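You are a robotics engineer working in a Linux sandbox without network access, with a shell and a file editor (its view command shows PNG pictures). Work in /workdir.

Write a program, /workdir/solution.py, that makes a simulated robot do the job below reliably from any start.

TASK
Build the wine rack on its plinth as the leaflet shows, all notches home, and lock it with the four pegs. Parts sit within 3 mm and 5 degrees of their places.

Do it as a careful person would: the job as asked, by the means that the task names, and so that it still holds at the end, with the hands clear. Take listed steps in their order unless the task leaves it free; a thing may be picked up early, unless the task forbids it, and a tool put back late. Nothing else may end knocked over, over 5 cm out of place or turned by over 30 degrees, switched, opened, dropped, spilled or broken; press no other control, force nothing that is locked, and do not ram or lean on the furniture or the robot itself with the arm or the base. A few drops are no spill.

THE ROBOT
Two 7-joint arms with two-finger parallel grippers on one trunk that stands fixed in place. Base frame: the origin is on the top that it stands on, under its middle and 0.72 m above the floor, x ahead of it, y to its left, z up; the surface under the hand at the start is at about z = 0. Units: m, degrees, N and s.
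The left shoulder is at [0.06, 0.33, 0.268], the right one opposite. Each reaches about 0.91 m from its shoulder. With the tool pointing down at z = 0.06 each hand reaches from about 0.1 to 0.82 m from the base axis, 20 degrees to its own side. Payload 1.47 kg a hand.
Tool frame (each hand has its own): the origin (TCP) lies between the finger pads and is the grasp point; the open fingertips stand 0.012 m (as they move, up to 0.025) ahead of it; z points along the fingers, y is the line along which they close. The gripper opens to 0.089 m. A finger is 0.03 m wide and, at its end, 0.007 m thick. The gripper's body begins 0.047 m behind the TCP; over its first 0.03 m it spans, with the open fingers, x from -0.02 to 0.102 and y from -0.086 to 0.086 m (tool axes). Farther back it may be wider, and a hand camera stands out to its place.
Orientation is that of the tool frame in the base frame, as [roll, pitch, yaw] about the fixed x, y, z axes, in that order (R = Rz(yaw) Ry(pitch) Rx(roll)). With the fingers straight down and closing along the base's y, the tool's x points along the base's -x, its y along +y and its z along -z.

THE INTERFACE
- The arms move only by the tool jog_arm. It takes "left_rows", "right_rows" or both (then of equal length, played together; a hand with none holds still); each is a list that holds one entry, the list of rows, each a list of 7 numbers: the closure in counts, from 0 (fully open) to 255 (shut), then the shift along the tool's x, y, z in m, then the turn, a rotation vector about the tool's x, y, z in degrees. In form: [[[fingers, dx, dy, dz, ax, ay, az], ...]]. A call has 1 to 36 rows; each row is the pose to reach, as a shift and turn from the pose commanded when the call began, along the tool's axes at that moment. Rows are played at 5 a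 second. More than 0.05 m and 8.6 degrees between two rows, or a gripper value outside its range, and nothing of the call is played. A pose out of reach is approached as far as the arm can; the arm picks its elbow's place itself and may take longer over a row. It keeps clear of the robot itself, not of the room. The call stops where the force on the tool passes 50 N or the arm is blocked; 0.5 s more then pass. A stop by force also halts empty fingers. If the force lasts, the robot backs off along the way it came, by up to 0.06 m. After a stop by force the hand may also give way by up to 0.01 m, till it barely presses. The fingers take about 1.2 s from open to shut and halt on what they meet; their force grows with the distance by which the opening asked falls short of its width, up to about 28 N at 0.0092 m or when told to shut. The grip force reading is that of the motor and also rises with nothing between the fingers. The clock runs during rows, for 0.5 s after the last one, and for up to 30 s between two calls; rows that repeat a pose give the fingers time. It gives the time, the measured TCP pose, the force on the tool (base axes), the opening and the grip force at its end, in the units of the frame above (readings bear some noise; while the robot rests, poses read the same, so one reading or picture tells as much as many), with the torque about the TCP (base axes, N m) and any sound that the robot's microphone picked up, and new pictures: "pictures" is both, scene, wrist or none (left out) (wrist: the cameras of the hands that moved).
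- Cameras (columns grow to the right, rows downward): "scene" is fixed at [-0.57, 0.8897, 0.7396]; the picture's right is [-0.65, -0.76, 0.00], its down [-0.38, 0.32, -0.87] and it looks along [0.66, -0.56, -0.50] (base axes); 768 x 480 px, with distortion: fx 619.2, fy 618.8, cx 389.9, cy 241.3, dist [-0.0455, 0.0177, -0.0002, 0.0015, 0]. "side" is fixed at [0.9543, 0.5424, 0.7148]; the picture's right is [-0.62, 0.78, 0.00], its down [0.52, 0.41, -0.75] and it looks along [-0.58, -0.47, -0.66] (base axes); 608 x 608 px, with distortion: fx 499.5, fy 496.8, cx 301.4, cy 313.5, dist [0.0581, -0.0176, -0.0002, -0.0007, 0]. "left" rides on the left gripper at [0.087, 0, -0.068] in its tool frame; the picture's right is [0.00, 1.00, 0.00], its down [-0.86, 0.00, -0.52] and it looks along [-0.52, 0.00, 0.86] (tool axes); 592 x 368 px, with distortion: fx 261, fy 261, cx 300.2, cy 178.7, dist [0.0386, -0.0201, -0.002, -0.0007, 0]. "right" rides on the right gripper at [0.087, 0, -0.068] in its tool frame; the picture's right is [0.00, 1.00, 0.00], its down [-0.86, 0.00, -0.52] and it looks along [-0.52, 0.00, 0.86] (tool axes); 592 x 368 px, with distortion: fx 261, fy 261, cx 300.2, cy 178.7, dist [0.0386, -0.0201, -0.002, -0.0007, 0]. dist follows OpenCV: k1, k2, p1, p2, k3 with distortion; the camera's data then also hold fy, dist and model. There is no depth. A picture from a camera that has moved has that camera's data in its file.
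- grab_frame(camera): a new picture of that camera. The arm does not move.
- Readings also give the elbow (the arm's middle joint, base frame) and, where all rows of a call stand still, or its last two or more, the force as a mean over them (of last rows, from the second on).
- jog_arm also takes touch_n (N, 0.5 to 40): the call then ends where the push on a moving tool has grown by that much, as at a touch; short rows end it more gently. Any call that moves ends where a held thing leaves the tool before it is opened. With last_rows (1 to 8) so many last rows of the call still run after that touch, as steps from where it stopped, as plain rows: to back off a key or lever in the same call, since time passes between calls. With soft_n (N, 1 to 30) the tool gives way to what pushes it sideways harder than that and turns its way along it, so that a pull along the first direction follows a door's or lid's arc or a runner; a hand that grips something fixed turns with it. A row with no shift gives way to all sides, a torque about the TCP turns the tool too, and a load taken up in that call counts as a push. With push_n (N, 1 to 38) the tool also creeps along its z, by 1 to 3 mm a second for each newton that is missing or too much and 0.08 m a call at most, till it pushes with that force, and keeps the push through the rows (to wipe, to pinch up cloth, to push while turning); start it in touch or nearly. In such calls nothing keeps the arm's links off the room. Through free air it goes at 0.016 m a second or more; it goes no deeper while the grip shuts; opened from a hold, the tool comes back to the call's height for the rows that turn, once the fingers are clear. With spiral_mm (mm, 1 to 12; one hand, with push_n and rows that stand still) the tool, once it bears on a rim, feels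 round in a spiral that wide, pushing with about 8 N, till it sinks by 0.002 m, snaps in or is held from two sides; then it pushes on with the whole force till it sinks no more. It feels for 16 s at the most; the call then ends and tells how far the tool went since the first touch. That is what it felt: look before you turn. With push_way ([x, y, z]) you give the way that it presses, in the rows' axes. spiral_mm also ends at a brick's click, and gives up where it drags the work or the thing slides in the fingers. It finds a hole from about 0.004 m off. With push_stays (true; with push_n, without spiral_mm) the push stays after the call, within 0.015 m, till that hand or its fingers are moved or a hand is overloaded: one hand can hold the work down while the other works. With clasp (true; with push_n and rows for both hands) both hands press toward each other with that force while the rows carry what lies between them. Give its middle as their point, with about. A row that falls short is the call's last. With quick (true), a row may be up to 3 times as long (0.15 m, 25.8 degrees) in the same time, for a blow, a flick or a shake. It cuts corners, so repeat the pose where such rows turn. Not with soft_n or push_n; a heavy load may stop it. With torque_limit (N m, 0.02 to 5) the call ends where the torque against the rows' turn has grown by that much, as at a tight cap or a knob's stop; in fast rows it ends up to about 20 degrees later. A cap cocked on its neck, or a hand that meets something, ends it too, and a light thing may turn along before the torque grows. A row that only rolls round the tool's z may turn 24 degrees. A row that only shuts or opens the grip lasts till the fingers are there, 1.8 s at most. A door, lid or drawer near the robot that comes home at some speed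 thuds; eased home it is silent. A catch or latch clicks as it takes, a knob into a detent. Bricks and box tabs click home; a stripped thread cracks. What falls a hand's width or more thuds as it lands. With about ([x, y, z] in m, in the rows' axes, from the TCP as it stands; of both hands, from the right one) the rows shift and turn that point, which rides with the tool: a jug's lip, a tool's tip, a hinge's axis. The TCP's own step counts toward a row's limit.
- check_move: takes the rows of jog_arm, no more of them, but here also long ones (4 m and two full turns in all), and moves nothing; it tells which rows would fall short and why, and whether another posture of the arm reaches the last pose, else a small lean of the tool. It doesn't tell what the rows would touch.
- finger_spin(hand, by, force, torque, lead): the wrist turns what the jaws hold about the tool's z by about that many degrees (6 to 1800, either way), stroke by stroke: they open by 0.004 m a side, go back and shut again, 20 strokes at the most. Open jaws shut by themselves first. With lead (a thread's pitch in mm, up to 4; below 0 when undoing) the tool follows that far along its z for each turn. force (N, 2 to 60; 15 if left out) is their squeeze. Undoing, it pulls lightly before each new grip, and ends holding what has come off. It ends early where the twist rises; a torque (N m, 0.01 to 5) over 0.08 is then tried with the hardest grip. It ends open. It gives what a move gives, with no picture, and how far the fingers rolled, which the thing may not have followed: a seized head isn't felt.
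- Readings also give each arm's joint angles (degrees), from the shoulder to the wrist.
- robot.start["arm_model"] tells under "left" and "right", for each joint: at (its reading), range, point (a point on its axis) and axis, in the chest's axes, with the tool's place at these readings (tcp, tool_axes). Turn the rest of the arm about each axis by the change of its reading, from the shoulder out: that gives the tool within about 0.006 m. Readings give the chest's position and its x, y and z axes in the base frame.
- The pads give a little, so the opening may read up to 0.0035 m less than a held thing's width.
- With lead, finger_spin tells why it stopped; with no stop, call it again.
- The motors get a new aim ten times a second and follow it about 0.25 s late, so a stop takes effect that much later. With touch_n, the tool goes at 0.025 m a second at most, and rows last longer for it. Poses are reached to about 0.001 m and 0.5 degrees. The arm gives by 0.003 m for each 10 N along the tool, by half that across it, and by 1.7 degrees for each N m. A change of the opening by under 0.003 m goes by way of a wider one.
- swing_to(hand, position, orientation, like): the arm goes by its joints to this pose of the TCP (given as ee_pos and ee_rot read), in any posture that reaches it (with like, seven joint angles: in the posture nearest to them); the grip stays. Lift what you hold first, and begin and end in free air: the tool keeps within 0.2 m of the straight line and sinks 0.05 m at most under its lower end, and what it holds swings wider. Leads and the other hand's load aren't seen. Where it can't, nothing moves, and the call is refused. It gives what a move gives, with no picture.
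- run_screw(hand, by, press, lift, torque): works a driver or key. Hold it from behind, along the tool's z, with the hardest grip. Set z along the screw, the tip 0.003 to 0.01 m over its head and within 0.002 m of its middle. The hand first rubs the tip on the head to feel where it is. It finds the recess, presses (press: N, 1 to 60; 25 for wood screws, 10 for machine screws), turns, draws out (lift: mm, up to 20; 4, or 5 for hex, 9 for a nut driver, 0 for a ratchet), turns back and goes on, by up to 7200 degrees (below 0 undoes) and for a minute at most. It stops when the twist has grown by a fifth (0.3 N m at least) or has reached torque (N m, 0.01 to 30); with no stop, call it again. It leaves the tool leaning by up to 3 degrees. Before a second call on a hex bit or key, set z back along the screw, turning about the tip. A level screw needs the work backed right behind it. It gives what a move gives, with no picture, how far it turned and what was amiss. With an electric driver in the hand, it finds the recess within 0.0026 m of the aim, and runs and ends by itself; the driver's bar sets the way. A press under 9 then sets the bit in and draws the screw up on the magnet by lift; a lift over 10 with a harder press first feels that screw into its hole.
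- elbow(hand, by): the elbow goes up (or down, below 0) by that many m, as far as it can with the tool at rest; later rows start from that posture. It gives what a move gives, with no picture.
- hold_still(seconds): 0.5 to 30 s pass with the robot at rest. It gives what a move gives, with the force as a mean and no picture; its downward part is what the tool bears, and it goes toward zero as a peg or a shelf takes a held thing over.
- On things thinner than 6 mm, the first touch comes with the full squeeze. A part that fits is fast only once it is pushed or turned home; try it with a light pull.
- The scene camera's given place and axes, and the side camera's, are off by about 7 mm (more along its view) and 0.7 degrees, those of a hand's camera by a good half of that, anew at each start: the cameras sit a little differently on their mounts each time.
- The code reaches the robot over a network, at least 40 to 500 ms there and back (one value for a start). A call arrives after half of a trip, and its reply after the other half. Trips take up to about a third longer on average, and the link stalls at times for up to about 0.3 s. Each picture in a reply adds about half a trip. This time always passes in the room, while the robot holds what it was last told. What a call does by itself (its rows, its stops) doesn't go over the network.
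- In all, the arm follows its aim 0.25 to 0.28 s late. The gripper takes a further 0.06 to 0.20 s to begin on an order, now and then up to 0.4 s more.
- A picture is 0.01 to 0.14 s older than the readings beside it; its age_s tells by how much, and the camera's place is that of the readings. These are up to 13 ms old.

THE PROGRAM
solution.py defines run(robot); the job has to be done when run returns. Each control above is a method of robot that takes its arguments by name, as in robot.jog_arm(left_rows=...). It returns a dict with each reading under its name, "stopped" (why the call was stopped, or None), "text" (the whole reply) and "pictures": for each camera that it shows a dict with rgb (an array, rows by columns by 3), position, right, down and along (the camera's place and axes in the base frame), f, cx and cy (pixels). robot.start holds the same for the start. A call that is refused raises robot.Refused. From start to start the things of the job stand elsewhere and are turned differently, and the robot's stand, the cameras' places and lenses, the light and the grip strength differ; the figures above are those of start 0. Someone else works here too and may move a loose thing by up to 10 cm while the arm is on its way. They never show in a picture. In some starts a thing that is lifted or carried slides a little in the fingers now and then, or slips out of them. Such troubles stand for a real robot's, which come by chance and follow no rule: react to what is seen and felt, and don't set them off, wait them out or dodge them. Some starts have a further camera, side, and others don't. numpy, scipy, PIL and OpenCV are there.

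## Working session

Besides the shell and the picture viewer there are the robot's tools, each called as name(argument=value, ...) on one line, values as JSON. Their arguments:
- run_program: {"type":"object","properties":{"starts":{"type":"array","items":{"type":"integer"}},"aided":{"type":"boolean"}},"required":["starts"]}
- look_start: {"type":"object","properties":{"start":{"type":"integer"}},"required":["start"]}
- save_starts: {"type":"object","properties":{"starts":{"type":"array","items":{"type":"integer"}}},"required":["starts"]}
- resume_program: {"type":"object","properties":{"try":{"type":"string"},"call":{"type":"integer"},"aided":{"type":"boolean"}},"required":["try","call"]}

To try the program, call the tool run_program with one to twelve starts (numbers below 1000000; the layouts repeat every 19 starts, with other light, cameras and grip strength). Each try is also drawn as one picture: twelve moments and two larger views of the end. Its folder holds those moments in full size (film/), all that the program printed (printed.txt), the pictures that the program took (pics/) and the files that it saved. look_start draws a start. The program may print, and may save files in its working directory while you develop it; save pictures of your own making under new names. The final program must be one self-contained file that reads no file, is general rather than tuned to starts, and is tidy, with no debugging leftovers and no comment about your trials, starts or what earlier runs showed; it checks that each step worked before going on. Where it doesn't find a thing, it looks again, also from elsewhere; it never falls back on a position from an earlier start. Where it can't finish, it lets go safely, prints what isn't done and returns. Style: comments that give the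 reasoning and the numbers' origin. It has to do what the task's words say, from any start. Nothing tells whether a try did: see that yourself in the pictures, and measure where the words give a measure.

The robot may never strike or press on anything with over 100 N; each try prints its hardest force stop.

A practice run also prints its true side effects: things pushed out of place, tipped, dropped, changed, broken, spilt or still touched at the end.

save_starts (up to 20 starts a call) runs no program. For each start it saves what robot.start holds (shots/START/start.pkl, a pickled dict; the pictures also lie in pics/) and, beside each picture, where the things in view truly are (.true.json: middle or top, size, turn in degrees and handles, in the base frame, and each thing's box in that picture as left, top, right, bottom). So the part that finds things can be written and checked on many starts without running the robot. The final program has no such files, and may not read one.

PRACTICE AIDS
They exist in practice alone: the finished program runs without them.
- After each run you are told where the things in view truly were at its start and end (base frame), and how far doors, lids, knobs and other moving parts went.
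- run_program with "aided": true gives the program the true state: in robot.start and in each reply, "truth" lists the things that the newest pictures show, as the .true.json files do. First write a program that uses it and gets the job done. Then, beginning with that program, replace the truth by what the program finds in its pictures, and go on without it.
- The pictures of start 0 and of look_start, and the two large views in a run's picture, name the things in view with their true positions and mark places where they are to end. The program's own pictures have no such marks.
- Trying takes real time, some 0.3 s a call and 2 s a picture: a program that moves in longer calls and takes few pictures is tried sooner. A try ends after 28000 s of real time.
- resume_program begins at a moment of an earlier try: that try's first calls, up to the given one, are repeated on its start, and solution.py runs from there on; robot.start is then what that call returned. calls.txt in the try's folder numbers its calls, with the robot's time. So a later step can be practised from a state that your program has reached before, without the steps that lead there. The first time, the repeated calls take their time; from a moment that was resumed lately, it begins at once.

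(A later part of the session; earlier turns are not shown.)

```bash
cd /workdir; cat src/70_plan.py
```

```text
# ---------------------------------------------------------------- how to take a thing and where to put it

# `before` and `after` are the tool's pose in the thing's frame before and after the fingers have shut: a thing that
# is gripped askew turns into line with the pads. `gap` is the opening to come with, `width` that on the thing.
Grip = collections.namedtuple("Grip", "cost before after gap width")
# `approach` and `lift` are postures; `moves` are the stages of the lift, as changes of pose in the base frame.
Pick = collections.namedtuple("Pick", "hand body grip approach lift moves")
Put = collections.namedtuple("Put", "target postures gap")

PAD = 0.015  # half a finger's width
# How high over a part's lower side the fingertips stay: over the table, and for a runner over its 7 mm groove.
TIP_HEIGHT = {RAIL: 0.005, RUNNER: 0.010, BAR: 0.007, PANEL: 0.073}


def top_at(shape, x):
    return shape.boxes[abs(shape.boxes[:, 0].mean(1) - x) <= np.ptp(shape.boxes[:, 0], axis=1) / 2, 2, 1].max()


@functools.lru_cache(None)
def board_grips(shape, raised):
    """Grips from above on a standing part, the best first.

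    Pitch, along the part, lengthens the reach for nothing. Roll does so too, but tips the part toward the hand,
    for which there is little room between the lugs of a holder (`raised`)."""
    places = {0: 0, 0.0445: 1.5, 0.0891: 3, 0.125: 7} if shape is RAIL else {0: 0, 0.016: 0.7, 0.032: 2, 0.048: 6}
    rolls = (0,) if shape is PANEL else (0, 6, 12) if raised else (0, 10, 18, 26, 34)
    grips = []
    for x, roll, pitch, flip, gap in itertools.product(
            {s * x for x in places for s in (-1, 1)}, {s * r for r in rolls for s in (-1, 1)},
            (0, 12, 24, 36, 48, -12, -24, -36), (0, 180), (0.030, 0.023, 0.019)):
        top, opening = top_at(shape, x), gap + 0.02 * abs(sind(roll))
        tips = max(TIP_HEIGHT[shape], top - 0.033, 0.003 + (opening / 2 + 0.007) * abs(sind(roll)))  # pads: 37 mm long
        tips += PAD * abs(sind(pitch))
        if top - tips < 0.011:  # too little of the pads would bear
            continue
        pivot = flat(x, 0, (top + tips) / 2, flip)
        hold = shift(z=(tips - top) / 2) @ DOWN @ turn(Y, pitch) @ shift(z=-tip_ahead(THICK))
        cost = places[abs(x)] + (abs(pitch) / 18) ** 1.5 + (pitch < 0) + abs(roll) / 3 + ((0.030 - gap) / 0.006) ** 2
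        grips.append(Grip(cost + 0.15 / (top - tips) * 0.2, pivot @ turn(X, roll) @ hold, pivot @ hold, opening, THICK))
    return sorted(grips, key=lambda grip: grip.cost)


@functools.lru_cache(None)
def odd_grips(shape):
    """Grips for when the usual ones find no room: on a part that leans or lies, or beside the partition."""
    half, height, grips = shape.high[0], shape.high[2], []
    lug = half - (RAIL_SPAN if shape is RAIL else SIDE_SPAN) - NOTCH_WIDTH / 2

    def add(cost, point, inward, closing, width, spare, depth, pitches, aside=0.0, rolls=(0,)):
        """The fingers come `inward` at a point of the surface, till their lowest corner is at `depth`."""
        frame = pose(point, np.c_[np.cross(closing, inward), closing, inward]) @ shift(z=depth / 2)
        for pitch, roll, flip in itertools.product(pitches, rolls, (0, 180)):
            hold = shift(aside, 0, depth / 2 - PAD * abs(sind(pitch))) @ turn(Y, pitch)
            hold = hold @ flat(0, 0, -tip_ahead(width), flip)
            grips.append(Grip(cost + abs(pitch) / 12 + abs(roll) / 4 + 0.05 / depth, frame @ turn(X, roll) @ hold,
                              frame @ hold, width + spare + 0.014 * abs(sind(roll)), width))

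    places = np.array((0, 0.0445, 0.0891, 0.132, 0.164) if shape is RAIL else (0, 0.022, 0.044, 0.078))
    for end, face in itertools.product((-1, 1), repeat=2):
        edge, inward = height * (face > 0), -face * Z
        for x in end * places[int(end < 0):]:
            top, lever = top_at(shape, x), 60 * abs(x)
            for depth, spare in itertools.product((0.026, 0.016, 0.009), (0.014, 0.006)):  # across the thickness
                add(12 + lever + 0.03 / spare, (x, 0, top * (face > 0)), inward, Y, THICK, spare, depth,
                    (0, 20, -20, 40, -40))
            if shape is not PANEL and abs(x) < half - 0.035:  # across the height; a pad's edges meet a scallop 3 mm up
                top += 0.003 * (top < height)
                for spare in (0.016, 0.008):
                    add(18 + abs(lever - 3) + 0.03 / spare, (x, face * THICK / 2, top / 2), -face * Y, Z, top, spare,
                        0.011, (0, 15, -15, 30, -30), rolls=(0, 15, -15))
        for depth in (0.026, 0.012):  # across the thickness, from an end
            add(24, (end * half, 0, height / 2 + face * max(height / 2 - 0.02, 0)), -end * X, Y, THICK, 0.01, depth,
                (0, 30, -30))
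        if shape.distance(np.array([end * (half - lug - 0.005), 0, edge]) + 0.005 * inward) > 0:
            # A finger goes into a notch, and the two pinch the lug between that and the part's end.
            x = end * (half - lug / 2)
            for aside, pitch in itertools.product((0, 0.011, -0.011), (0, 15, -15, 30, -30)):
                add(26 + 200 * abs(aside), (x, 0, edge), inward, X, lug, 0.0055, 0.0088 + 0.006 * abs(sind(pitch)),
                    [pitch], aside)
            for side, pitch in itertools.product((-1, 1), (0, 18, -10)):
                add(28, (x, side * THICK / 2, edge), -side * Y, face * side * -X, lug, 0.0055, 0.0105, [pitch],
                    0.0062 + 0.01 * max(sind(pitch), 0))
    return grips


def peg_grips(peg):
    """Grips across a peg's head.

    The lowest corner of the pads goes up to 6.5 mm below the head's middle, which is 9 mm over the table, and the
    head into the middle of the pads' width at that height. For the sake of reach or room the pads may close askew,
    on the head's two rims. That is firm enough to carry the peg to a better place."""
    axis, head = peg.pose[:3, 2], apply(peg.pose, 0.006 * Z)
    lying, heading, to_peg = axis[2] < 0.6, math.degrees(math.atan2(axis[1], axis[0])), inverse(peg.pose)
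    grips = []
    for yaw, roll in itertools.product(range(0, 360, 12), (0, 7, -7, 13, -13) if lying else (0, 12, -12, 24, -24)):
        frame = flat(*head, heading + yaw) @ turn(X, roll) @ DOWN
        skew = abs(math.degrees(math.asin(frame[:3, 1] @ axis)))
        if skew > (50 if lying else 6):
            continue
        for pitch, gap in itertools.product((0, 12, 24, 36, 48, -12, -24), (0.034, 0.027)):
            deepest = min(0.0065, 0.007 - lying * (gap / 2 + 0.007) * abs(sind(roll)))
            for depth in (deepest, deepest - 0.0025):
                if depth > 0.002:
                    inward = min(depth / math.tan(2 * math.radians(max(abs(pitch), 1))), PAD)
                    side = np.sign(pitch)
                    corner = frame @ shift(-side * inward, 0, depth) @ turn(Y, pitch)
                    tool = corner @ shift(side * PAD, 0, -tip_ahead(0.018))
                    cost = (abs(pitch) / 15) ** 1.5 + abs(roll) / 7 + (skew > 6) * (9 + skew / 6) + 2 * (gap < 0.03)
                    grips.append(Grip(cost + 0.02 / depth - 3, to_peg @ tool, to_peg @ tool, gap, 2 * PEG_RADIUS))
    return grips


def odd_peg_grips(peg):
    """Grips with any bit of the pads' ends, to fetch a peg that has rolled against something: on the head's rims,
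    on the shaft, or on the head's two faces, over the shaft. The pads' lowest corner stays 2 mm over the table."""
    axis, to_peg, grips = peg.pose[:3, 2], inverse(peg.pose), []
    heading = math.degrees(math.atan2(axis[1], axis[0]))
    # Each: where along the axis, how far over it, the width there, and the least and most skew of the pads.
    holds = ((0.006, 0, 2 * PEG_RADIUS, 0, 46), (-0.02, 0, 0.007, 0, 46), (-0.033, 0, 0.007, 0, 46),
             (0.007, 0.0065, PEG_HEAD, 59, 90))
    for (along, over, width, least, most), yaw in itertools.product(holds, range(0, 360, 15)):
        frame, tip = flat(*apply(peg.pose, along * Z) + over * Z, heading + yaw) @ DOWN, tip_ahead(width)
        if least <= abs(math.degrees(math.asin(frame[:3, 1] @ axis))) <= most:
            for pitch, aside in itertools.product((0, 15, 30, 42, 54, -15, -24, -32),
                                                  (0, 0.006, -0.006, 0.013, -0.013)):
                tool = frame @ turn(Y, pitch) @ shift(aside)
                depth = min((apply(tool, [-PAD * X, PAD * X])[:, 2].min() - 0.002) / cosd(pitch),
                            0.002 if over else 0.006)
                tool = to_peg @ tool @ shift(z=depth - tip)
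                if depth > 0.0008 and (along > 0 or head_beside_pads(tool) > 0.012):
                    cost = abs(pitch) / 15 + 300 * abs(aside) + 0.008 / depth
                    grips.append(Grip(cost, tool, tool, width + 0.01, width))
    return grips


def head_beside_pads(hold):
    """How far the middle of a peg's head lies beyond the edges of the pads, for the tool's pose in the peg's frame."""
    x, _, z = apply(inverse(hold), 0.006 * Z)
    return max(abs(x) - PAD, z - tip_ahead(0.018))


def grips_for(body):
    """The usual grips for a thing as it lies or stands, the best first."""
    grips = peg_grips(body) if body.shape is PEG else board_grips(body.shape, body.pose[2, 3] > 0.0045)
    if body.shape is RUNNER or tumbled(body):
        grips = [grip for grip in grips + odd_grips(body.shape) if body.pose[2, :3] @ grip.before[:3, 2] < -0.3]
    return sorted(grips, key=lambda grip: grip.cost)


def by_lug(shape, in_hand):
    """Whether the fingers close along a part rather than across it."""
    return shape is not PEG and abs(in_hand[1, 0]) > 0.7


def firm(shape, hold):
    """Whether a hold (the tool's pose in the thing's frame) will do for building in, and not just for carrying."""
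    if shape is PEG:
        return abs(hold[2, 1]) < sind(8) and head_beside_pads(hold) < 0.003
    # From farther out, the arm's half degree moves a rail's far notch by over 2 mm. A lug bears only the lightest part.
    return from_above(shape, hold) and abs(hold[0, 3]) < 0.11 and (shape is RUNNER or abs(hold[1, 1]) > 0.7)


def from_above(shape, hold):
    """Whether the hand is over a thing when that is put down as it should rest."""
    return (laid(shape, stance(shape), inverse(hold)) @ hold)[2, 2] < -0.55


def tumbled(body):
    """Whether a part does something other than stand on the table or in a holder."""
    return body.shape in LAYERS and (body.pose[2, 2] < cosd(6) or body.pose[2, 3] > 0.014)


def lever_moves(body, point):
    """Moves that lever a part up at a point, about its far lower corner.

    A notch that is jammed on a holder's lug holds more than the pads can pull. At a tilt of some 15 degrees the
    part's end, 24 mm past the notch, meets the table 6 mm below and prises it off."""
    corners = apply(body.pose, box_corners(body.shape.bounds[None])[0])
    pivot = max(corners, key=lambda corner: np.linalg.norm((corner - point)[:2]) - corner[2])
    return [shift(*pivot) @ turn(unit(np.cross(point - pivot, Z)), angle) @ shift(*-pivot) for angle in (7, 14, 21)]


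PEG_TURNS = np.array([turn(Z, angle) for angle in range(0, 360, 3)])
HOVER = 0.028  # over the first touch: the room kept on the way, and a little more


def stance(shape):
    """How a thing rests on the table: a part stands, a peg lies on the rim of its head and on its tip."""
    return shift(z=0.0089) @ turn(Y, 82.5) if shape is PEG else np.eye(4)


class Planner(Searcher):
    """Finds grips and postures for taking a thing and putting it somewhere."""

    def __init__(self, robot):
        super().__init__(robot)
        self.caught = {}  # parts that held on when lifted, and the end by which to take them next

    def snug(self, hand, tools, gap, near=None, skip=()):
        """Postures for tool poses close to things, or None if the arm doesn't reach or the hand doesn't fit.

        All balls are grown by about a quarter, which leaves 1 mm at the pads and 14 mm at the arm."""
        balls, arm = hand_balls(gap), self.arms[hand]
        wrists = apply_all(tools, -arm.length * Z[None])[:, 0]
        if np.linalg.norm(wrists - arm.shoulder, axis=1).max() > 0.72:  # 0.645 of arm and 0.076 of the wrist's crank
            return None
        centres, radii = apply_all(tools, balls[:, :3]), balls[:, 3] * 1.27
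        if self.gaps(centres, radii, skip).min() < 0 or between_balls(centres, radii, self.barred).min() < 0:
            return None
        firsts = sorted(arm.postures(tools[0]), key=lambda q: abs(q[4]) if near is None else abs(q - near).sum())
        for first in firsts[:2]:
            postures = self.line_postures(hand, tools, first)
            if postures is None or any(h == hand and abs(postures - q).max(1).min() < 12 for h, q in self.shunned):
                continue
            if self.clearance(hand, postures, gap, skip=skip, grow=1.27).min() >= 0:
                return postures
        return None

    def plan_approach(self, hand, at, gap):
        """Postures from a grip's pose back along the fingers into free air, or None."""
        if self.snug(hand, [at], gap) is None:
            return None
        for back in (0.075, 0.11, 0.15):
            postures = self.snug(hand, [at @ shift(z=-d) for d in np.linspace(0, back, round(back / 0.018) + 1)], gap)
            if postures is None or self.clearance(hand, postures[-1], gap)[0] > 0.02:
                return postures
        return None

    def plan_pick(self, hand, body, grip, levered=False):
        """Comes in along the fingers, levers the thing up if need be, and lifts till it is clear of its neighbours."""
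        at, load = body.pose @ grip.before, (body, inverse(grip.after))
        approach = self.plan_approach(hand, at, grip.gap)
        if approach is None:
            return None
        back = apart(*self.arms[hand].forward(approach[[0, -1]]))[0]
        balls = body.shape.balls
        outline = apply(body.pose, balls[:, :3])
        others = [b for b in self.lying_about() if b is not body and b.base is None and b.shape is not LEAFLET]
        tops = [apply(b.pose, box_corners(b.shape.boxes))[..., 2].max() for b in others
                if b.distance(outline).min() < 0.05]
        height = max([0.02] + tops) + 0.035 - outline[:, 2].min()
        around = [body] + [b for b in self.all(BLOCK) if body.shape is PEG]  # a peg may stand in a hole of the block
        inward = unit((self.arms[hand].shoulder - at[:3, 3]) * (1, 1, 0))
        lever = lever_moves(body, at[:3, 3]) if levered else []
        freed = lever[-1] if levered else np.eye(4)
        for rise in (height * Z, height * Z + 0.02 * inward, height * Z - 0.02 * inward, 0.6 * height * Z,
                     0.01 * Z - back * at[:3, 2]):
            tools = [shift(*(rise * share)) @ freed @ at for share in np.linspace(0.2, 1, 5)]
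            lift = self.snug(hand, [move @ at for move in lever] + tools, grip.width, approach[0], [body])
            if lift is None:
                continue
            carried = self.gaps(apply_all([t @ load[1] for t in tools], balls[:, :3]), balls[:, 3], around)
            if carried.min() > -0.003 and self.clearance(hand, lift[-1], grip.width, load)[0] > 0.015:
                return Pick(hand, body, grip, approach[::-1], lift, lever + [shift(*rise) @ freed])
        return None

    def plan_put(self, hand, load, target, above, near=None):
        """Comes straight down from `above`, opens and leaves along the fingers."""
        body, in_hand = load
        at, lug = target @ inverse(in_hand), by_lug(body.shape, in_hand)
        width = 0.018 if lug or body.shape is PEG else THICK
        down = self.snug(hand, [shift(z=z) @ at for z in (0, above / 2, above)], width, near, [body])
        if down is None or self.clearance(hand, down[-1], width, load)[0] < 0.008:
            return None
        for gap in (width + 0.006,) if lug else (width + 0.016, width + 0.008):
            away = self.snug(hand, [at @ shift(z=-d) for d in (0, 0.03, 0.06)], gap, down[0], [body])
            if away is not None:
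                return Put(target, np.vstack([down[::-1], away]), gap)
        return None

    def puts(self, hand, load, targets, above):
        """The puts at several places, or turns of one, those with the least contorted arm first."""
        options = [(self.arms[hand].posture(shift(z=above) @ target @ inverse(load[1])), target) for target in targets]
        options = sorted((option for option in options if option[0] is not None), key=lambda option: strain(option[0]))
        return filter(None, (self.plan_put(hand, load, target, above) for _, target in options))

    def best_put(self, hand, load, targets, above):
        return next(self.puts(hand, load, targets, above), None)

    def picks(self, bodies, grips_of=grips_for):
        """All ways to take one of some things, the best grips first. With under 5 mm to spare, a grip costs more."""
        options = []
        for body in bodies:
            grips = grips_of(body)
            balls = np.array([hand_balls(grip.gap) for grip in grips])
            balls, tools = balls[:, balls[0, :, 3] < 0.008], body.pose @ [grip.before for grip in grips]  # the fingers
            centres = balls[..., :3] @ tools[:, :3, :3].transpose(0, 2, 1) + tools[:, None, :3, 3]
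            for grip, room in zip(grips, self.gaps(centres, balls[0, :, 3], (body, self.bench))):
                cost = grip.cost + 1500 * max(0.005 - room, 0)
                if body in self.caught:
                    cost += 200 * abs(grip.after[0, 3] - apply(inverse(body.pose), self.caught[body])[0])
                options += [(hand, body, grip._replace(cost=cost)) for hand in HANDS if room > 0]
        return sorted(options, key=lambda option: option[2].cost)

    def plan_move(self, bodies, targets, above):
        """The easiest pick of one of the things with which one of the targets can be reached, or None."""
        puts, found, worst = {}, [], np.inf
        for hand, body, grip in self.picks([body for body in bodies if body not in self.caught]):
            if grip.cost > worst or len(found) > 7:
                break
            key = hand, grip.after.round(4).tobytes()
            pick = puts.get(key, True) and firm(body.shape, grip.after) and self.plan_pick(hand, body, grip)
            if pick and key not in puts:
                puts[key] = self.best_put(hand, (body, inverse(grip.after)), targets, above)
            if pick and puts[key]:
                found.append((grip.cost + strain(pick.approach[-1]) + strain(puts[key].postures[0]), pick))
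                worst = min(worst, found[-1][0] - 0.5)
        return min(found, key=lambda item: item[0])[1] if found else None

    def spots(self, body, near):
        """Free places on the table for a thing to wait, the handiest first. Each is a list of its turns there."""
        grid = apply(self.bench.pose, [(x, y, 0) for x in np.arange(-0.6, 0.61, 0.04)
                                       for y in np.arange(-0.32, 0.33, 0.04)])
        reach = np.array([np.linalg.norm((grid - arm.shoulder)[:, :2], axis=1) for arm in self.arms.values()])
        awkward = np.maximum(abs(reach - 0.46) - 0.14, 0)  # from 0.32 to 0.60 m a hand can take any turn
        merit = awkward.min(0) + 0.3 * awkward.max(0) + 0.05 * np.linalg.norm(grid - near, axis=1)
        from_rack = self.plinth.distance(grid + 0.01 * Z)
        merit += np.maximum(0.16 - from_rack, 0)  # the finished rack is as tall as the hand and wrist are long
        if body.shape is PEG:  # it may roll in a circle 0.13 m wide, and no hand can get it from beside the partition
            merit += np.maximum(abs(apply(inverse(self.bench.pose), grid))[:, :2] - (0.5, 0.2), 0).sum(1) * 2
        balls, taken = body.shape.balls, []
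        for point in grid[np.argsort(merit)]:
            if all(np.linalg.norm(point - other_point) > 0.06 for other_point in taken):
                turns = [flat(*point[:2], 0, yaw) @ stance(body.shape) for yaw in range(0, 360, 30)]
                centres = apply_all(turns, balls[:, :3])
                free = self.gaps(centres, balls[:, 3], (body, self.bench)) > 0.03
                free &= between_balls(centres, balls[:, 3], self.barred) > 0.05
                free &= (abs(apply(inverse(self.bench.pose), centres)[..., :2]) < (0.61, 0.35)).all((1, 2))
                if free.any():
                    taken.append(point)
                    yield [where for where, ok in zip(turns, free) if ok]

    def plan_wait(self, body, holds, useful):
        """One of some holds (hand, pose in it), a pose on the table that is `useful`, and the put there; or None."""
        for turns in itertools.islice(self.spots(body, body.middle), 25):
            tests = 0
            for where in turns:
                for hand, in_hand in holds:
                    put = self.plan_put(hand, (body, in_hand), laid(body.shape, where, in_hand), 0.06)
                    if put and strain(put.postures[0]) < 2.5:
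                        if useful(where):
                            return hand, in_hand, where, put
                        tests += 1
                        break
                if tests > 2:
                    break
        return None

    def plan_handover(self, hand, load):
        """Where in the air the other hand can take a part from this one by a usual grip, or None.

        Gives the postures with which this hand then backs off, the other's grip, and its postures on the way in."""
        body, taker, hold = load[0], other(hand), inverse(load[1])
        giving, taking = hand_balls(0.04), hand_balls(0.03)
        giving, options = np.c_[apply(hold, giving[:, :3]), giving[:, 3]], []
        for grip in board_grips(body.shape, False):
            if grip.gap == 0.03 and firm(body.shape, grip.after):
                centres = apply_all([grip.after @ shift(z=-d) for d in (0, 0.04)], taking[:, :3])
                tips, rest = (between_balls(centres[:, part], taking[part, 3], giving).min()
                              for part in (taking[:, 3] < 0.01, taking[:, 3] >= 0.01))
                if tips > 0.015 and rest > 0.035:
                    options.append((grip.cost - 100 * min(rest, 0.07), grip))
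        # Low down and off the rack, so that nothing comes to harm should the part fall.
        points = np.array(list(itertools.product((0.3, 0.38, 0.46, 0.54), (0, 0.1, -0.1, 0.2, -0.2),
                                                 (0.1, 0.17, 0.25, 0.33, 0.42))))
        points = points[(abs(apply(inverse(self.bench.pose), points)[:, :2]) < (0.55, 0.3)).all(1)]
        merit = points[:, 2] + 0.3 * abs(points[:, 1]) + np.maximum(0.15 - self.plinth.distance(points * (1, 1, 0)), 0)
        for point in points[np.argsort(merit)]:
            for _, grip in sorted(options, key=lambda option: option[0])[:6]:
                tilts = [turn(X, tilt) for tilt in range(0, 360, 15)]
                tilt = min(tilts, key=lambda t: max((t @ hold)[2, 2], (t @ grip.after)[2, 2]))  # both hands point down
                for yaw in range(0, 360, 30):
                    where = flat(*point, yaw) @ tilt @ shift(*-(hold + grip.after)[:3, 3] / 2)
                    out = self.snug(hand, [where @ hold @ shift(z=-d) for d in (0, 0.045, 0.09)], 0.04, skip=[body])
                    if out is None or strain(out[0]) > 2 or self.clearance(hand, out[0], 0.04, load)[0] < 0.025:
                        continue
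                    back = self.snug(taker, [where @ grip.after @ shift(z=-d) for d in (0, 0.045, 0.09)], grip.gap,
                                     skip=[body])
                    if back is None or strain(back[0]) > 2:
                        continue
                    if self.clearance(taker, back, grip.gap, skip=[body]).min() < 0.025:
                        continue
                    (mine, radii, on_arm), (theirs, _, _) = self.balls(hand, out, 0.04), self.balls(taker, back, 0.04)
                    if all(between_balls(a[:, :on_arm], radii[:on_arm], np.c_[b[0], radii]).min() > 0.05
                           for a, b in ((mine, theirs), (theirs, mine))):
                        return out, grip, back[::-1]
        return None


def laid(shape, where, in_hand):
    """The pose in which a thing is let go to rest at `where`: 2 mm higher, or as much as keeps the pads off the table.

    A peg may be turned about its axis at will, so that turn is taken with which it falls least from an upright hand."""
    targets = where @ (PEG_TURNS if shape is PEG else PEG_TURNS[:1])
    tools = targets @ inverse(in_hand)
    lowest = apply_all(tools, box_corners(finger_boxes(0.034)[:2]).reshape(-1, 3))[..., 2].min(1)
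    falls = np.maximum(0.003 - lowest, 0.002)
    best = np.argmin(falls + 0.03 * tools[:, 2, 2])
    return shift(z=min(falls[best], 0.015)) @ targets[best]


def strain(q):
    """How awkward a posture is: elbow stretched or folded, forearm rolled, wrist straight, last joint near its end."""
    return (max(45 - q[3], q[3] - 150, 0) / 10 + abs(q[4]) / 90 + max(35 - abs(q[5]), 0) / 15
            + max(abs(q[6]) - 140, 0) / 20)
```

```bash
cd /workdir; cat src/40_motion.py
```

```text
# ---------------------------------------------------------------- the robot's own shape, as balls (x, y, z, radius)

OPEN = 0.0888
# The camera mast between the arms: foot, bracket and the pole that leans backward.
MAST = np.array([(0, 0, z, r) for z, r in ((0.008, 0.052), (0.034, 0.051), (0.06, 0.04))]
                + [(x, y, 0.09, 0.016) for x in np.arange(-0.009, 0.06, 0.016) for y in (-0.017, 0, 0.017)]
                + [(x, 0, 0.095, 0.04) for x in (-0.1, -0.07, -0.04)]
                + [(-0.26 * (z - 0.12), 0, z, 0.03) for z in np.arange(0.12, 0.8, 0.035)])


def tip_ahead(gap):
    """How far the fingertips stand ahead of the TCP: each swings on a 55 mm link, upright at an 18 mm gap."""
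    return math.sqrt(0.055 ** 2 - (gap / 2 - 0.009) ** 2) - 0.0299


def counts_for(gap):
    return float(np.clip(255 * (1 - gap / 0.089), 0, 255))


def finger_boxes(gap):
    """Pads (7 mm thick), their backs (13 mm) and the knuckles, in the tool's frame."""
    tip, g = tip_ahead(gap), gap / 2
    sizes = ((0.016, g, g + 0.007, tip - 0.040, tip), (0.010, g, g + 0.013, tip - 0.040, tip - 0.011),
             (0.015, g + 0.002, g + 0.018, tip - 0.070, tip - 0.037),
             (0.009, g + 0.01, g + 0.036, tip - 0.07, tip - 0.046))
    return np.array([[(-x, x), sorted((s * y0, s * y1)), (z0, z1)] for x, y0, y1, z0, z1 in sizes for s in (-1, 1)])


@functools.lru_cache(256)
def hand_balls(gap):
    tip, g = tip_ahead(gap), gap / 2
    balls = [(0.092, 0, -0.083, 0.024), (0.06, 0, -0.105, 0.014), (-0.045, 0, -0.09, 0.023), (-0.045, 0, -0.11, 0.023)]
    for s in (-1, 1):
        balls += [(x, s * (g + 0.0035), tip - back, 0.0035) for x in (-0.012, -0.004, 0.004, 0.012)
                  for back in (0.0035, 0.011, 0.02, 0.03)]
        balls += [(x, s * (g + 0.006), tip - back, 0.0015) for x in (-0.014, 0.014) for back in (0.0012, 0.009, 0.018)]
        balls += [(x, s * (g + 0.007), tip - back, 0.0065) for x in (-0.004, 0.004) for back in (0.016, 0.026, 0.036)]
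        balls += [(x, s * (g + 0.0115), tip - back, 0.002) for x in (-0.0085, 0.0085) for back in (0.0125, 0.021)]
        balls += [(x, s * (g + 0.010), tip - back, 0.010) for x in (-0.006, 0.006) for back in (0.047, 0.06)]
        balls += [(0, s * (g + 0.026), tip - 0.058, 0.011), (0, s * (0.042 + 0.6 * g), -0.045, 0.018)]
        balls += [(x, s * y, -0.062, 0.018) for x in (-0.013, 0.013) for y in (0.013, 0.039)]
        balls += [(0, s * 0.021, z, 0.037) for z in (-0.095, -0.135)]
    return np.array(balls)


def arm_balls(arm):
    """Balls on the links at zero, and the link of each. The joint housings bulge to one side by up to 0.13 m.

    The rows are for the right arm. The left one is its mirror image, as the way of its first axis shows."""
    shoulder, elbow, wrist = arm.points[[1, 3, 5]]
    rows = [(0, shoulder, 0, (-0.005, 0.07), 0, 0.056), (1, shoulder, 0, (0, 0.072), 0.065, 0.053),
            (1, shoulder, 0, (0, 0.072), 0.13, 0.053), (1, shoulder, 0, (0,), 0.185, 0.050),
            (2, shoulder, 0.015, (0,), 0.24, 0.050), (2, elbow, 0, (0.01, -0.04, -0.085), 0, 0.055),
            (3, elbow, -0.045, (0, -0.075), 0.045, 0.055), (3, elbow, -0.0775, (0, -0.04), 0.095, 0.052),
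            (4, wrist, 0, (0,), -0.18, 0.046), (4, wrist, 0, (-0.01,), -0.125, 0.046),
            (4, wrist, 0, (-0.045,), -0.065, 0.047), (4, wrist, 0, (0, -0.055), 0, 0.047),
            (5, wrist, -0.04, (0,), 0, 0.046), (5, wrist, -0.076, (0,), -0.01, 0.05),
            (5, wrist, -0.076, (0,), 0.04, 0.045), (5, wrist, -0.076, (0,), 0.085, 0.05)]
    side = arm.axes[0, 2]
    balls = np.array([(link, *(origin + (x, side * y, z)), r) for link, origin, x, ys, z, r in rows for y in ys])
    return balls[:, 1:], balls[:, 0].astype(int)


def column_balls(arm):
    """A shoulder and the column under it, with its flange and the plugs behind it."""
    x, y, _ = arm.shoulder
    return np.array([(x, y, z, 0.052) for z in np.arange(0.02, 0.24, 0.035)]
                    + [(x - 0.07, y, 0.02, 0.03), (*arm.shoulder, 0.07)]
                    + [(x + 0.052 * math.cos(a), y + 0.052 * math.sin(a), 0, 0.013) for a in np.arange(0, 6.2, 0.35)])


def between_balls(centres, radii, balls):
    """Least gap of each set of balls (n, m, 3) from fixed balls."""
    square = (centres ** 2).sum(-1)[..., None] + (balls[:, :3] ** 2).sum(-1) - 2 * centres @ balls[:, :3].T
    return (np.sqrt(np.maximum(square, 0)) - radii[:, None] - balls[:, 3]).min((1, 2))


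class Trouble(Exception):
    """A step did not work; the text says what was seen or felt."""


class Blocked(Trouble):
    """An arm did not get to where it was to go; all else is as it was."""


class Mover:
    """Moves the arms through a room of known bodies without touching them."""

    ROOM = 0.022  # kept free on the way: the balls' fit, the bodies' places and the arm's lag are each good to 7 mm

    def __init__(self, robot):
        self.robot, self.last = robot, robot.start
        chest = pose(robot.start["chest position"], np.round(robot.start["chest axes"]).T)
        self.arms = {h: Arm(robot.start["arm_model"][h], chest) for h in HANDS}
        self.arm_balls = {h: arm_balls(self.arms[h]) for h in HANDS}
        columns = {h: column_balls(self.arms[h]) for h in HANDS}
        self.trunk = np.vstack([MAST, *columns.values()])
        # The robot itself stops a hand about 27 mm short of either column. Only an arm's own links may come nearer.
        self.fixed = {h: np.vstack([MAST, columns[h], columns[other(h)] + (0, 0, 0, 0.027)]) for h in HANDS}
        self.barred = np.vstack(list(self.fixed.values()))
        self.counts = {h: counts_for(self.gap(h)) for h in HANDS}
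        self.held = {h: None for h in HANDS}  # (body, its pose in the tool's frame)
        self.bodies, self.lost = [], []  # a lost thing keeps the pose where it was last known
        self.shunned = []  # (hand, posture) that were planned for and did not work out
        self.random = np.random.default_rng(0)

    # ---- readings

    def tool(self, hand):
        rotation = Rotation.from_euler("xyz", self.last[hand + "_ee_rot"], degrees=True).as_matrix()
        return pose(self.last[hand + "_ee_pos"], rotation)

    def joints(self, hand):
        return np.array(self.last[hand + "_joint angles"], float)

    def gap(self, hand):
        return float(self.last[hand + "_finger_gap"])

    def torque(self, hand):
        return np.array(self.last[hand + "_ft_torque"], float)

    def record(self, reply):
        """Keeps a call's readings, and breaks off the step if they show that a load is gone."""
        self.last = reply
        for hand, load in self.held.items():
            if load and (self.gap(hand) < 0.004 or "%s hand): the held thing left" % hand in (reply["stopped"] or "")):
                load[0].pose, self.held[hand] = self.tool(hand) @ load[1], None
                self.lose(load[0])
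                raise Trouble("the %s slipped out of the %s hand" % (load[0], hand))

    def lose(self, body):
        self.bodies.remove(body)
        self.lost.append(body)

    @contextlib.contextmanager
    def attempt(self, hand, posture):
        """Sees to it that a posture which leads to trouble is not planned for again."""
        try:
            yield
        except Trouble:
            self.shunned.append((hand, posture))
            raise

    # ---- clearance

    def balls(self, hand, postures, gap=None, load=None):
        """Centres (n, m, 3) and radii of an arm's balls, with the hand and its load; and how many are the arm's."""
        links = self.arms[hand].links(postures)
        on_arm, link = self.arm_balls[hand]
        on_tool = hand_balls(self.gap(hand) if gap is None else gap)
        if load is not None:
            carried = load[0].shape.balls
            on_tool = np.vstack([on_tool, np.c_[apply(load[1], carried[:, :3]), carried[:, 3]]])
        tools = links[:, 6] @ self.arms[hand].tool
        centres = [np.einsum("nmij,mj->nmi", links[:, link, :3, :3], on_arm[:, :3]) + links[..., :3, 3][:, link],
                   apply_all(tools, on_tool[:, :3])]
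        return np.concatenate(centres, 1), np.r_[on_arm[:, 3], on_tool[:, 3]], len(on_arm)

    def balls_now(self, hand):
        centres, radii, _ = self.balls(hand, self.joints(hand), load=self.held[hand])
        return np.c_[centres[0], radii]

    def gaps(self, centres, radii, skip=()):
        """The least gap of each set of balls (n, m, 3) from the bodies that are in neither hand; 40 mm at most."""
        least = np.full(len(centres), 0.04)
        low, high = centres.min((0, 1)), centres.max((0, 1))
        middle, span = (low + high) / 2, np.linalg.norm(high - low) / 2 + radii.max() + 0.04
        for body in self.bodies:
            if body in skip or any(h and body is h[0] for h in self.held.values()):
                continue
            where, shape = body.pose, body.shape
            local = (middle - where[:3, 3]) @ where[:3, :3]
            if np.maximum(shape.low - local, local - shape.high).max() < span:
                local = (centres - where[:3, 3]) @ where[:3, :3]
                which, ball = np.nonzero(np.maximum(shape.low - local, local - shape.high).max(-1) < radii + 0.04)
                np.minimum.at(least, which, shape.distance(local[which, ball]) - radii[ball])
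        return least

    def clearance(self, hand, postures, gap=None, load=None, skip=(), idle=False, grow=1.0):
        """For each posture the least gap to the bodies, the robot's fixed parts and, with `idle`, the other arm."""
        centres, radii, on_arm = self.balls(hand, postures, gap, load)
        link = self.arm_balls[hand][1]
        least = self.gaps(centres, radii * grow, (*skip, load and load[0]))
        if load:  # it gets 15 mm more room underneath, since it may slide down in the fingers
            carried = slice(-len(load[0].shape.balls), None)
            below = self.gaps(centres[:, carried] - 0.025 * Z, radii[carried], (*skip, load[0]))
            least = np.minimum(least, below + 0.01)
        outer = np.r_[link >= 2, np.ones(len(radii) - on_arm, bool)]
        least = np.minimum(least, between_balls(centres[:, outer], radii[outer] * grow, self.fixed[hand]))
        for own in np.flatnonzero(link <= 1):  # the hand and its load against the arm's own shoulder and upper arm
            gaps = np.linalg.norm(centres[:, on_arm:] - centres[:, own, None], axis=-1) - radii[on_arm:] - radii[own]
            least = np.minimum(least, gaps.min(1))
        if idle:  # 8 mm more, since the robot refuses a way that its own check finds too near
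            least = np.minimum(least, between_balls(centres, radii, self.balls_now(other(hand))) - 0.008)
        return least

    # ---- ways by the joints

    @staticmethod
    def steps(a, b):
        """Postures from a to b, about 20 mm apart at the hand."""
        count = int(abs(b - a) @ (0.6, 0.6, 0.5, 0.5, 0.3, 0.3, 0.2) / 1.5) + 2
        return np.linspace(a, b, count)

    def route(self, hand, start, goal, load=None, idle=False):
        """Postures by which to get from one to another with straight joint moves, or None.

        The direct way is tried first, then ever wider detours."""
        gaps = functools.partial(self.clearance, hand, load=load, idle=idle)
        ends = gaps(np.array([start, goal]))
        if ends[1] < 0:
            return None
        nodes, known = [start, goal], {}
        floors = [min(self.ROOM, end - 0.002) for end in ends]  # a tight end may be left, but not made tighter

        def free(i, j):
            if (i, j) not in known:
                way = self.steps(nodes[i], nodes[j])
                fading = 1 - np.minimum(np.arange(len(way)) / 5, 1)  # the full room is due 0.1 m from either end
                need = self.ROOM - np.maximum((self.ROOM - floors[i]) * fading, (self.ROOM - floors[j]) * fading[::-1])
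                quarters = [k for k in (2, 0, 1, 3) if k < len(way)]
                known[i, j] = known[j, i] = all((gaps(way[k::4]) >= need[k::4]).all() for k in quarters)
            return known[i, j]

        for extra in self._detours(hand, start, goal):
            if len(extra):
                nodes += list(extra[gaps(extra) >= self.ROOM])
                floors += [self.ROOM] * (len(nodes) - len(floors))
            for _ in range(40):
                path = self._shortest(np.array(nodes), known)
                if path is None:
                    break
                if all(free(i, j) for i, j in zip(path, path[1:])):
                    return [nodes[i] for i in path]
        return None

    def _detours(self, hand, start, goal):
        """Sets of postures over the way between two others: none, then raised ones, drawn-in ones and random ones.

        In this order a load stays as low as it can, and over the bench, which matters should it fall."""
        arm, way = self.arms[hand], np.linspace(start, goal, 4)
        yield []
        for rises in ((0.06, 0.12), (0.19, 0.28, 0.37)):
            raised = [arm.posture(shift(z=rise) @ tool, q) for q, tool in zip(way, arm.forward(way)) for rise in rises]
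            yield np.array([q for q in raised if q is not None])
        bends = (-10, 90), (-25, 115), (-45, 135), (10, 60)
        for scattered in (False, True, True):
            extra = [[q[0], lean, 0, bend, q[4] * (not scattered), 180 - lean - bend, q[6]]
                     for q in np.linspace(start, goal, 3) for lean, bend in bends]
            if scattered:
                extra = np.array(extra * 2) + self.random.normal(size=(24, 7)) * (25, 12, 0, 12, 10, 20, 50)
            extra = np.clip(extra, arm.limits[:, 0] + 8, arm.limits[:, 1] - 8)
            extra[:, 5] = np.clip(extra[:, 5], 30, 135)
            yield extra

    @staticmethod
    def _shortest(nodes, known):
        """The shortest chain from node 0 to node 1 over links that are not known to be blocked."""
        cost = np.linalg.norm((nodes[:, None] - nodes) * (1, 1, 1, 1, 0.5, 0.5, 0.3), axis=-1) + 15
        for (i, j), free in known.items():
            if not free:
                cost[i, j] = np.inf
        total, before = np.r_[0, np.full(len(nodes) - 1, np.inf)], np.zeros(len(nodes), int)
        for _ in range(5):
            reach = total[:, None] + cost
            better = reach.min(0) < total
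            total[better], before[better] = reach.min(0)[better], reach.argmin(0)[better]
        if not np.isfinite(total[1]):
            return None
        path = [1]
        while path[-1]:
            path.append(before[path[-1]])
        return path[::-1]

    def retire(self, hand, balls):
        """Takes an arm to a drawn-in or raised posture that is well clear of some balls, on its own side if it can."""
        self.withdraw(hand)
        now, load = self.joints(hand), self.held[hand]
        # With the upper arm upright, the first and third joint would share an axis and the robot could trade them.
        bends = [(-40, 125), (-20, 110), (-55, 120), (12, 110), (-25, 75), (12, 70)]
        bends += [(-30, 50), (12, 45)] * (load is None)
        rests = np.array([(q1, lean, 0, bend, 0, min(180 - lean - bend, 130), np.clip(now[6], -100, 100))
                          for q1 in range(-110, 71, 20) for lean, bend in bends], float)
        rests = rests[self.clearance(hand, rests, load=load, idle=True) > 0.025]
        centres, radii, _ = self.balls(hand, rests, load=load)
        shoulder = (self.arm_balls[hand][1] < 2).sum()  # this can only turn, so it is judged apart from the rest
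        room = np.minimum(between_balls(centres[:, :shoulder], radii[:shoulder], balls), 0.05)
        room += np.minimum(between_balls(centres[:, shoulder:], radii[shoulder:], balls), 0.16)
        rests = rests[np.argsort(abs(rests - now).sum(1) / 4000 + np.maximum(rests[:, 0], 0) / 2000 - room)]
        for rest in rests[np.sort(np.unique(rests[:, 0], return_index=True)[1])][:6]:  # the best for each heading
            way = self.route(hand, now, rest, load, idle=True)
            if way is not None:
                return self.follow(hand, way)
        return None

    def clear_way(self, hand, goal, then, sight):
        """A route to a posture, with the other arm taken off it, off the postures `then` and off the balls `sight`."""
        load, idle = self.held[hand], other(hand)
        way = self.route(hand, self.joints(hand), goal, load)
        if way is None:
            return None
        postures = np.vstack([goal, *then] + [self.steps(a, b)[::2] for a, b in zip(way, way[1:])])
        centres, radii, _ = self.balls(hand, postures, load=load)
        big = radii > 0.006
        swept = np.c_[centres[:, big].reshape(-1, 3), np.tile(radii[big], len(centres))]
        swept = swept[np.unique(np.round(swept / 0.025), axis=0, return_index=True)[1]]  # one ball to a 25 mm cell
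        swept = np.vstack([swept, *sight])
        if between_balls(*self.balls(idle, self.joints(idle), load=self.held[idle])[:2], swept)[0] < 0.06:
            self.retire(idle, swept)
        room = between_balls(centres, radii, self.balls_now(idle))
        if room[:len(then) + 1].min() < 0.012:
            return None
        return way if room.min() > 0.03 else self.route(hand, self.joints(hand), goal, load, idle=True)

    def go(self, hand, goal, then=(), sight=(), yields=True):
        """Takes an arm to a posture. If the other arm `yields`, it makes way for that and the postures in `then`."""
        self.withdraw(hand)
        if yields:
            way = self.clear_way(hand, goal, then, sight)
            if way is None:  # this arm may be what hems the other in, or be in a corner itself
                self.retire(hand, self.balls_now(other(hand)))
                way = self.clear_way(hand, goal, then, sight)
        else:
            way = self.route(hand, self.joints(hand), goal, self.held[hand], idle=True)
        if way is None:
            self.shunned.append((hand, goal))
            raise Blocked("no free way for the %s arm" % hand)
        self.follow(hand, way)

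    def withdraw(self, hand):
        """A hand that is close to things first leaves them in a straight line: along the fingers, or a load upward."""
        load, tool = self.held[hand], self.tool(hand)
        best, way = self.clearance(hand, self.joints(hand), load=load, idle=True)[0] + 0.002, None
        directions = [Z, unit(Z - tool[:3, 2])] if load else [-tool[:3, 2], unit(Z - tool[:3, 2]), Z]
        for distance, direction in itertools.product((0.04, 0.08), directions):
            if best > 0.014:
                break
            postures = self.line_postures(hand, [shift(*(direction * distance * s)) @ tool for s in (0.3, 0.6, 1)],
                                          self.joints(hand))
            gaps = [-1] if postures is None else self.clearance(hand, postures, load=load, idle=True)
            if gaps[-1] > best and min(gaps) > min(best, 0.003) - 0.003:
                best, way = gaps[-1], direction * distance
        if way is not None:
            self.slide(hand, way, pace=0.015)

    def follow(self, hand, way):
        for a, b in zip(way, way[1:]):
            self._swing(hand, a, b)

    def _swing(self, hand, a, b):
        """One straight joint move, in hops. From afar the robot's solver may miss the posture that is asked for and
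        take another, the more so the straighter the wrist is. A hop of a few degrees that it refuses is jogged."""
        if abs(a - b).max() < 0.3:
            return
        way = np.linspace(a, b, 9)
        tools = self.arms[hand].forward(way)
        arc, turned = tools[:, :3, 3], sum(apart(s, t)[1] for s, t in zip(tools, tools[1:]))
        bulge = np.linalg.norm(arc - np.linspace(arc[0], arc[-1], 9), axis=1).max()
        short = max(turned, abs(a - b).max()) < np.clip(1.6 * min(a[5], b[5]), 30, 95)
        if short and bulge < 0.12 and arc[:, 2].min() > arc[[0, -1], 2].min() - 0.03:  # well inside swing_to's bounds
            angles = Rotation.from_matrix(tools[-1, :3, :3]).as_euler("xyz", degrees=True)
            try:
                self.record(self.robot.swing_to(hand=hand, position=arc[-1].tolist(), orientation=angles.tolist(),
                                                like=b.tolist()))
                self.note("   hop", hand, a.round(), b.round(), (self.joints(hand) - b).round())
            except self.robot.Refused:
                self.note("  refused", a, b)
                short = abs(a - b).max() < 12
                if short:
                    self.line(hand, tools[-1])
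            if short:
                if self.last["stopped"] or abs(self.joints(hand) - b).max() > 35:
                    self.shunned.append((hand, b))
                    raise Blocked("the %s arm did not get to its posture: %s" % (hand, self.last["stopped"]))
                return
        self._swing(hand, a, way[4])
        self._swing(hand, way[4], b)

    # ---- straight moves of the tool

    def line_postures(self, hand, tools, near=None):
        """Postures that follow tool poses without a jump, or None."""
        out = []
        for tool in tools:
            q = self.arms[hand].posture(tool, out[-1] if out else near)
            if q is None or (out and abs(q - out[-1]).max() > 45):
                return None
            out.append(q)
        return np.array(out)

    def jog(self, hand, changes, **options):
        """Plays changes of the tool's pose (twists from where the call begins). Returns why it ended early, or None."""
        rows = [[self.counts[hand], *v[:3].tolist(), *np.degrees(v[3:]).tolist()] for v in changes]
        self.record(self.robot.jog_arm(**{hand + "_rows": [rows]}, **options))
        return self.last["stopped"] or ("out of reach" if "out of reach" in self.last["text"] else None)

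    def step(self, hand, change=np.eye(4), gap=None, pace=0.03, rest=0, **options):
        """Moves the tool straight by a change of pose in its own axes, `pace` metres to a row."""
        if gap is not None:
            self.counts[hand] = counts_for(gap)
        v = untwist(change)
        rows = max(np.linalg.norm(v[:3]) / pace, np.linalg.norm(v[3:]) / math.radians(6), 1)
        count = min(36 - rest, math.ceil(rows))  # a call takes 36 rows, of up to 8.6 degrees each
        return self.jog(hand, [v * min(i, count) / count for i in range(1, count + rest + 1)], **options)

    def line(self, hand, target, **options):
        """The same, to a pose. Counting from the measured pose takes out the arm's own lasting error."""
        return self.step(hand, inverse(self.tool(hand)) @ target, **options)

    def slide(self, hand, way, **options):
        """The same, by a shift in the base's axes."""
        return self.line(hand, shift(*way) @ self.tool(hand), **options)

    def creep(self, hand, target, away, distances, **options):
        """Nears a pose in stages, from the direction `away`.

        Each move ends about 0.5 mm off at random, on top of a lasting error. So each stage corrects by ever less
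        of what the one before has shown, which comes to the mean of them all."""
        planned = None
        for number, distance in enumerate(distances, 1):
            start = self.tool(hand) if planned is None else blend(planned, self.tool(hand), 1 / number)
            planned = shift(*(away * distance)) @ target
            stopped = self.step(hand, inverse(start) @ planned, **options)
            if stopped:
                return stopped
        return None
```

```bash
cd /workdir; grep -l -i "peg.*slip\|slip.*peg" runs/*/printed.txt; echo; grep -i "slip" runs/04[4-9]*/printed.txt runs/038*/printed.txt | cut -c1-200; ls runs/048_start138; cat runs/048_start138/printed.txt; tail -5 runs/048_start138/calls.txt | cut -c1-300
```

```text
runs/027_start46/printed.txt
runs/028_start76/printed.txt
runs/028_start79/printed.txt
runs/028_start81/printed.txt
runs/028_start82/printed.txt
runs/028_start85/printed.txt
runs/028_start87/printed.txt
runs/028_start88/printed.txt
runs/028_start92/printed.txt
runs/047_start126/printed.txt
runs/048_start138/printed.txt
runs/049_start145/printed.txt

runs/044_start108/printed.txt:Setback: the top bar at (0.335, -0.158, 0.169) slipped out of the left hand
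runs/044_start113/printed.txt:Setback: the rail at (0.517, -0.471, 0.215) slipped out of the right hand
runs/046_start122/printed.txt:Setback: the rail at (0.508, -0.240, 0.096) slipped out of the left hand
runs/046_start125/printed.txt:Setback: the runner at (0.685, 0.465, 0.065) slipped out of the left hand
runs/046_start125/printed.txt:Setback: the side panel at (0.430, 0.387, 0.111) slipped out of the left hand
runs/046_start128/printed.txt:Setback: the runner at (0.642, 0.465, 0.078) slipped out of the left hand
runs/047_start110/printed.txt:Setback: the runner at (0.057, -0.192, 0.056) slipped out of the right hand
runs/047_start114/printed.txt:Setback: the runner at (0.057, -0.150, 0.049) slipped out of the left hand
runs/047_start119/printed.txt:Setback: the rail at (0.350, 0.540, 0.098) slipped out of the left hand
runs/047_start126/printed.txt:Setback: the side panel at (0.431, 0.439, 0.158) slipped out of the left hand
runs/047_start126/printed.txt:Setback: the peg at (0.354, 0.230, 0.057) slipped out of the right hand
runs/048_start132/printed.txt:Setback: the runner at (0.839, 0.154, 0.056) slipped out of the left hand
runs/048_start132/printed.txt:Setback: the top bar at (0.614, 0.260, 0.061) slipped out of the left hand
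runs/048_start134/printed.txt:Setback: the rail at (0.592, -0.241, 0.070) slipped out of the right hand
runs/048_start135/printed.txt:Setback: the side panel at (0.597, -0.358, 0.270) slipped out of the right hand
runs/048_start138/printed.txt:Setback: the side panel at (0.469, -0.190, 0.157) slipped out of the left hand
runs/048_start138/printed.txt:Setback: the rail at (0.350, 0.539, 0.076) slipped out of the left hand
runs/048_start138/printed.txt:Setback: the rail at (0.498, 0.385, 0.380) slipped out of the left hand
runs/048_start138/printed.txt:Setback: the top bar at (0.213, -0.095, 0.335) slipped out of the left hand
runs/048_start138/printed.txt:Setback: the peg at (0.078, 0.123, 0.246) slipped out of the left hand
runs/048_start140/printed.txt:Setback: the runner at (0.517, -0.006, 0.049) slipped out of the left hand
runs/049_start145/printed.txt:Setback: the peg at (0.478, 0.062, 0.096) slipped out of the left hand
runs/049_start146/printed.txt:Setback: the side panel at (0.485, -0.084, 0.141) slipped out of the left hand
runs/049_start146/printed.txt:Setback: the rail at (0.224, 0.539, 0.072) slipped out of the left hand
runs/049_start148/printed.txt:Setback: the top bar at (0.391, -0.386, 0.200) slipped out of the right hand
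calls.txt
film
film.png
pics
printed.txt
solution.py
Setback: the side panel at (0.469, -0.190, 0.157) slipped out of the left hand
Setback: the rail at (0.350, 0.539, 0.076) slipped out of the left hand
Setback: the rail at (0.498, 0.385, 0.380) slipped out of the left hand
Setback: the top bar at (0.213, -0.095, 0.335) slipped out of the left hand
Setback: no free way for the left arm
Setback: the peg at (0.078, 0.123, 0.246) slipped out of the left hand
Setback: not found: peg
Setback: no way to bring a peg to its place
Stopped: not found: peg
Not built in: 1 x peg
1091 1961.2 s swing_to
1092 1961.5 s grab_frame
1093 1965.8 s swing_to
1094 1967.7 s swing_to
1095 1969.7 s swing_to
```

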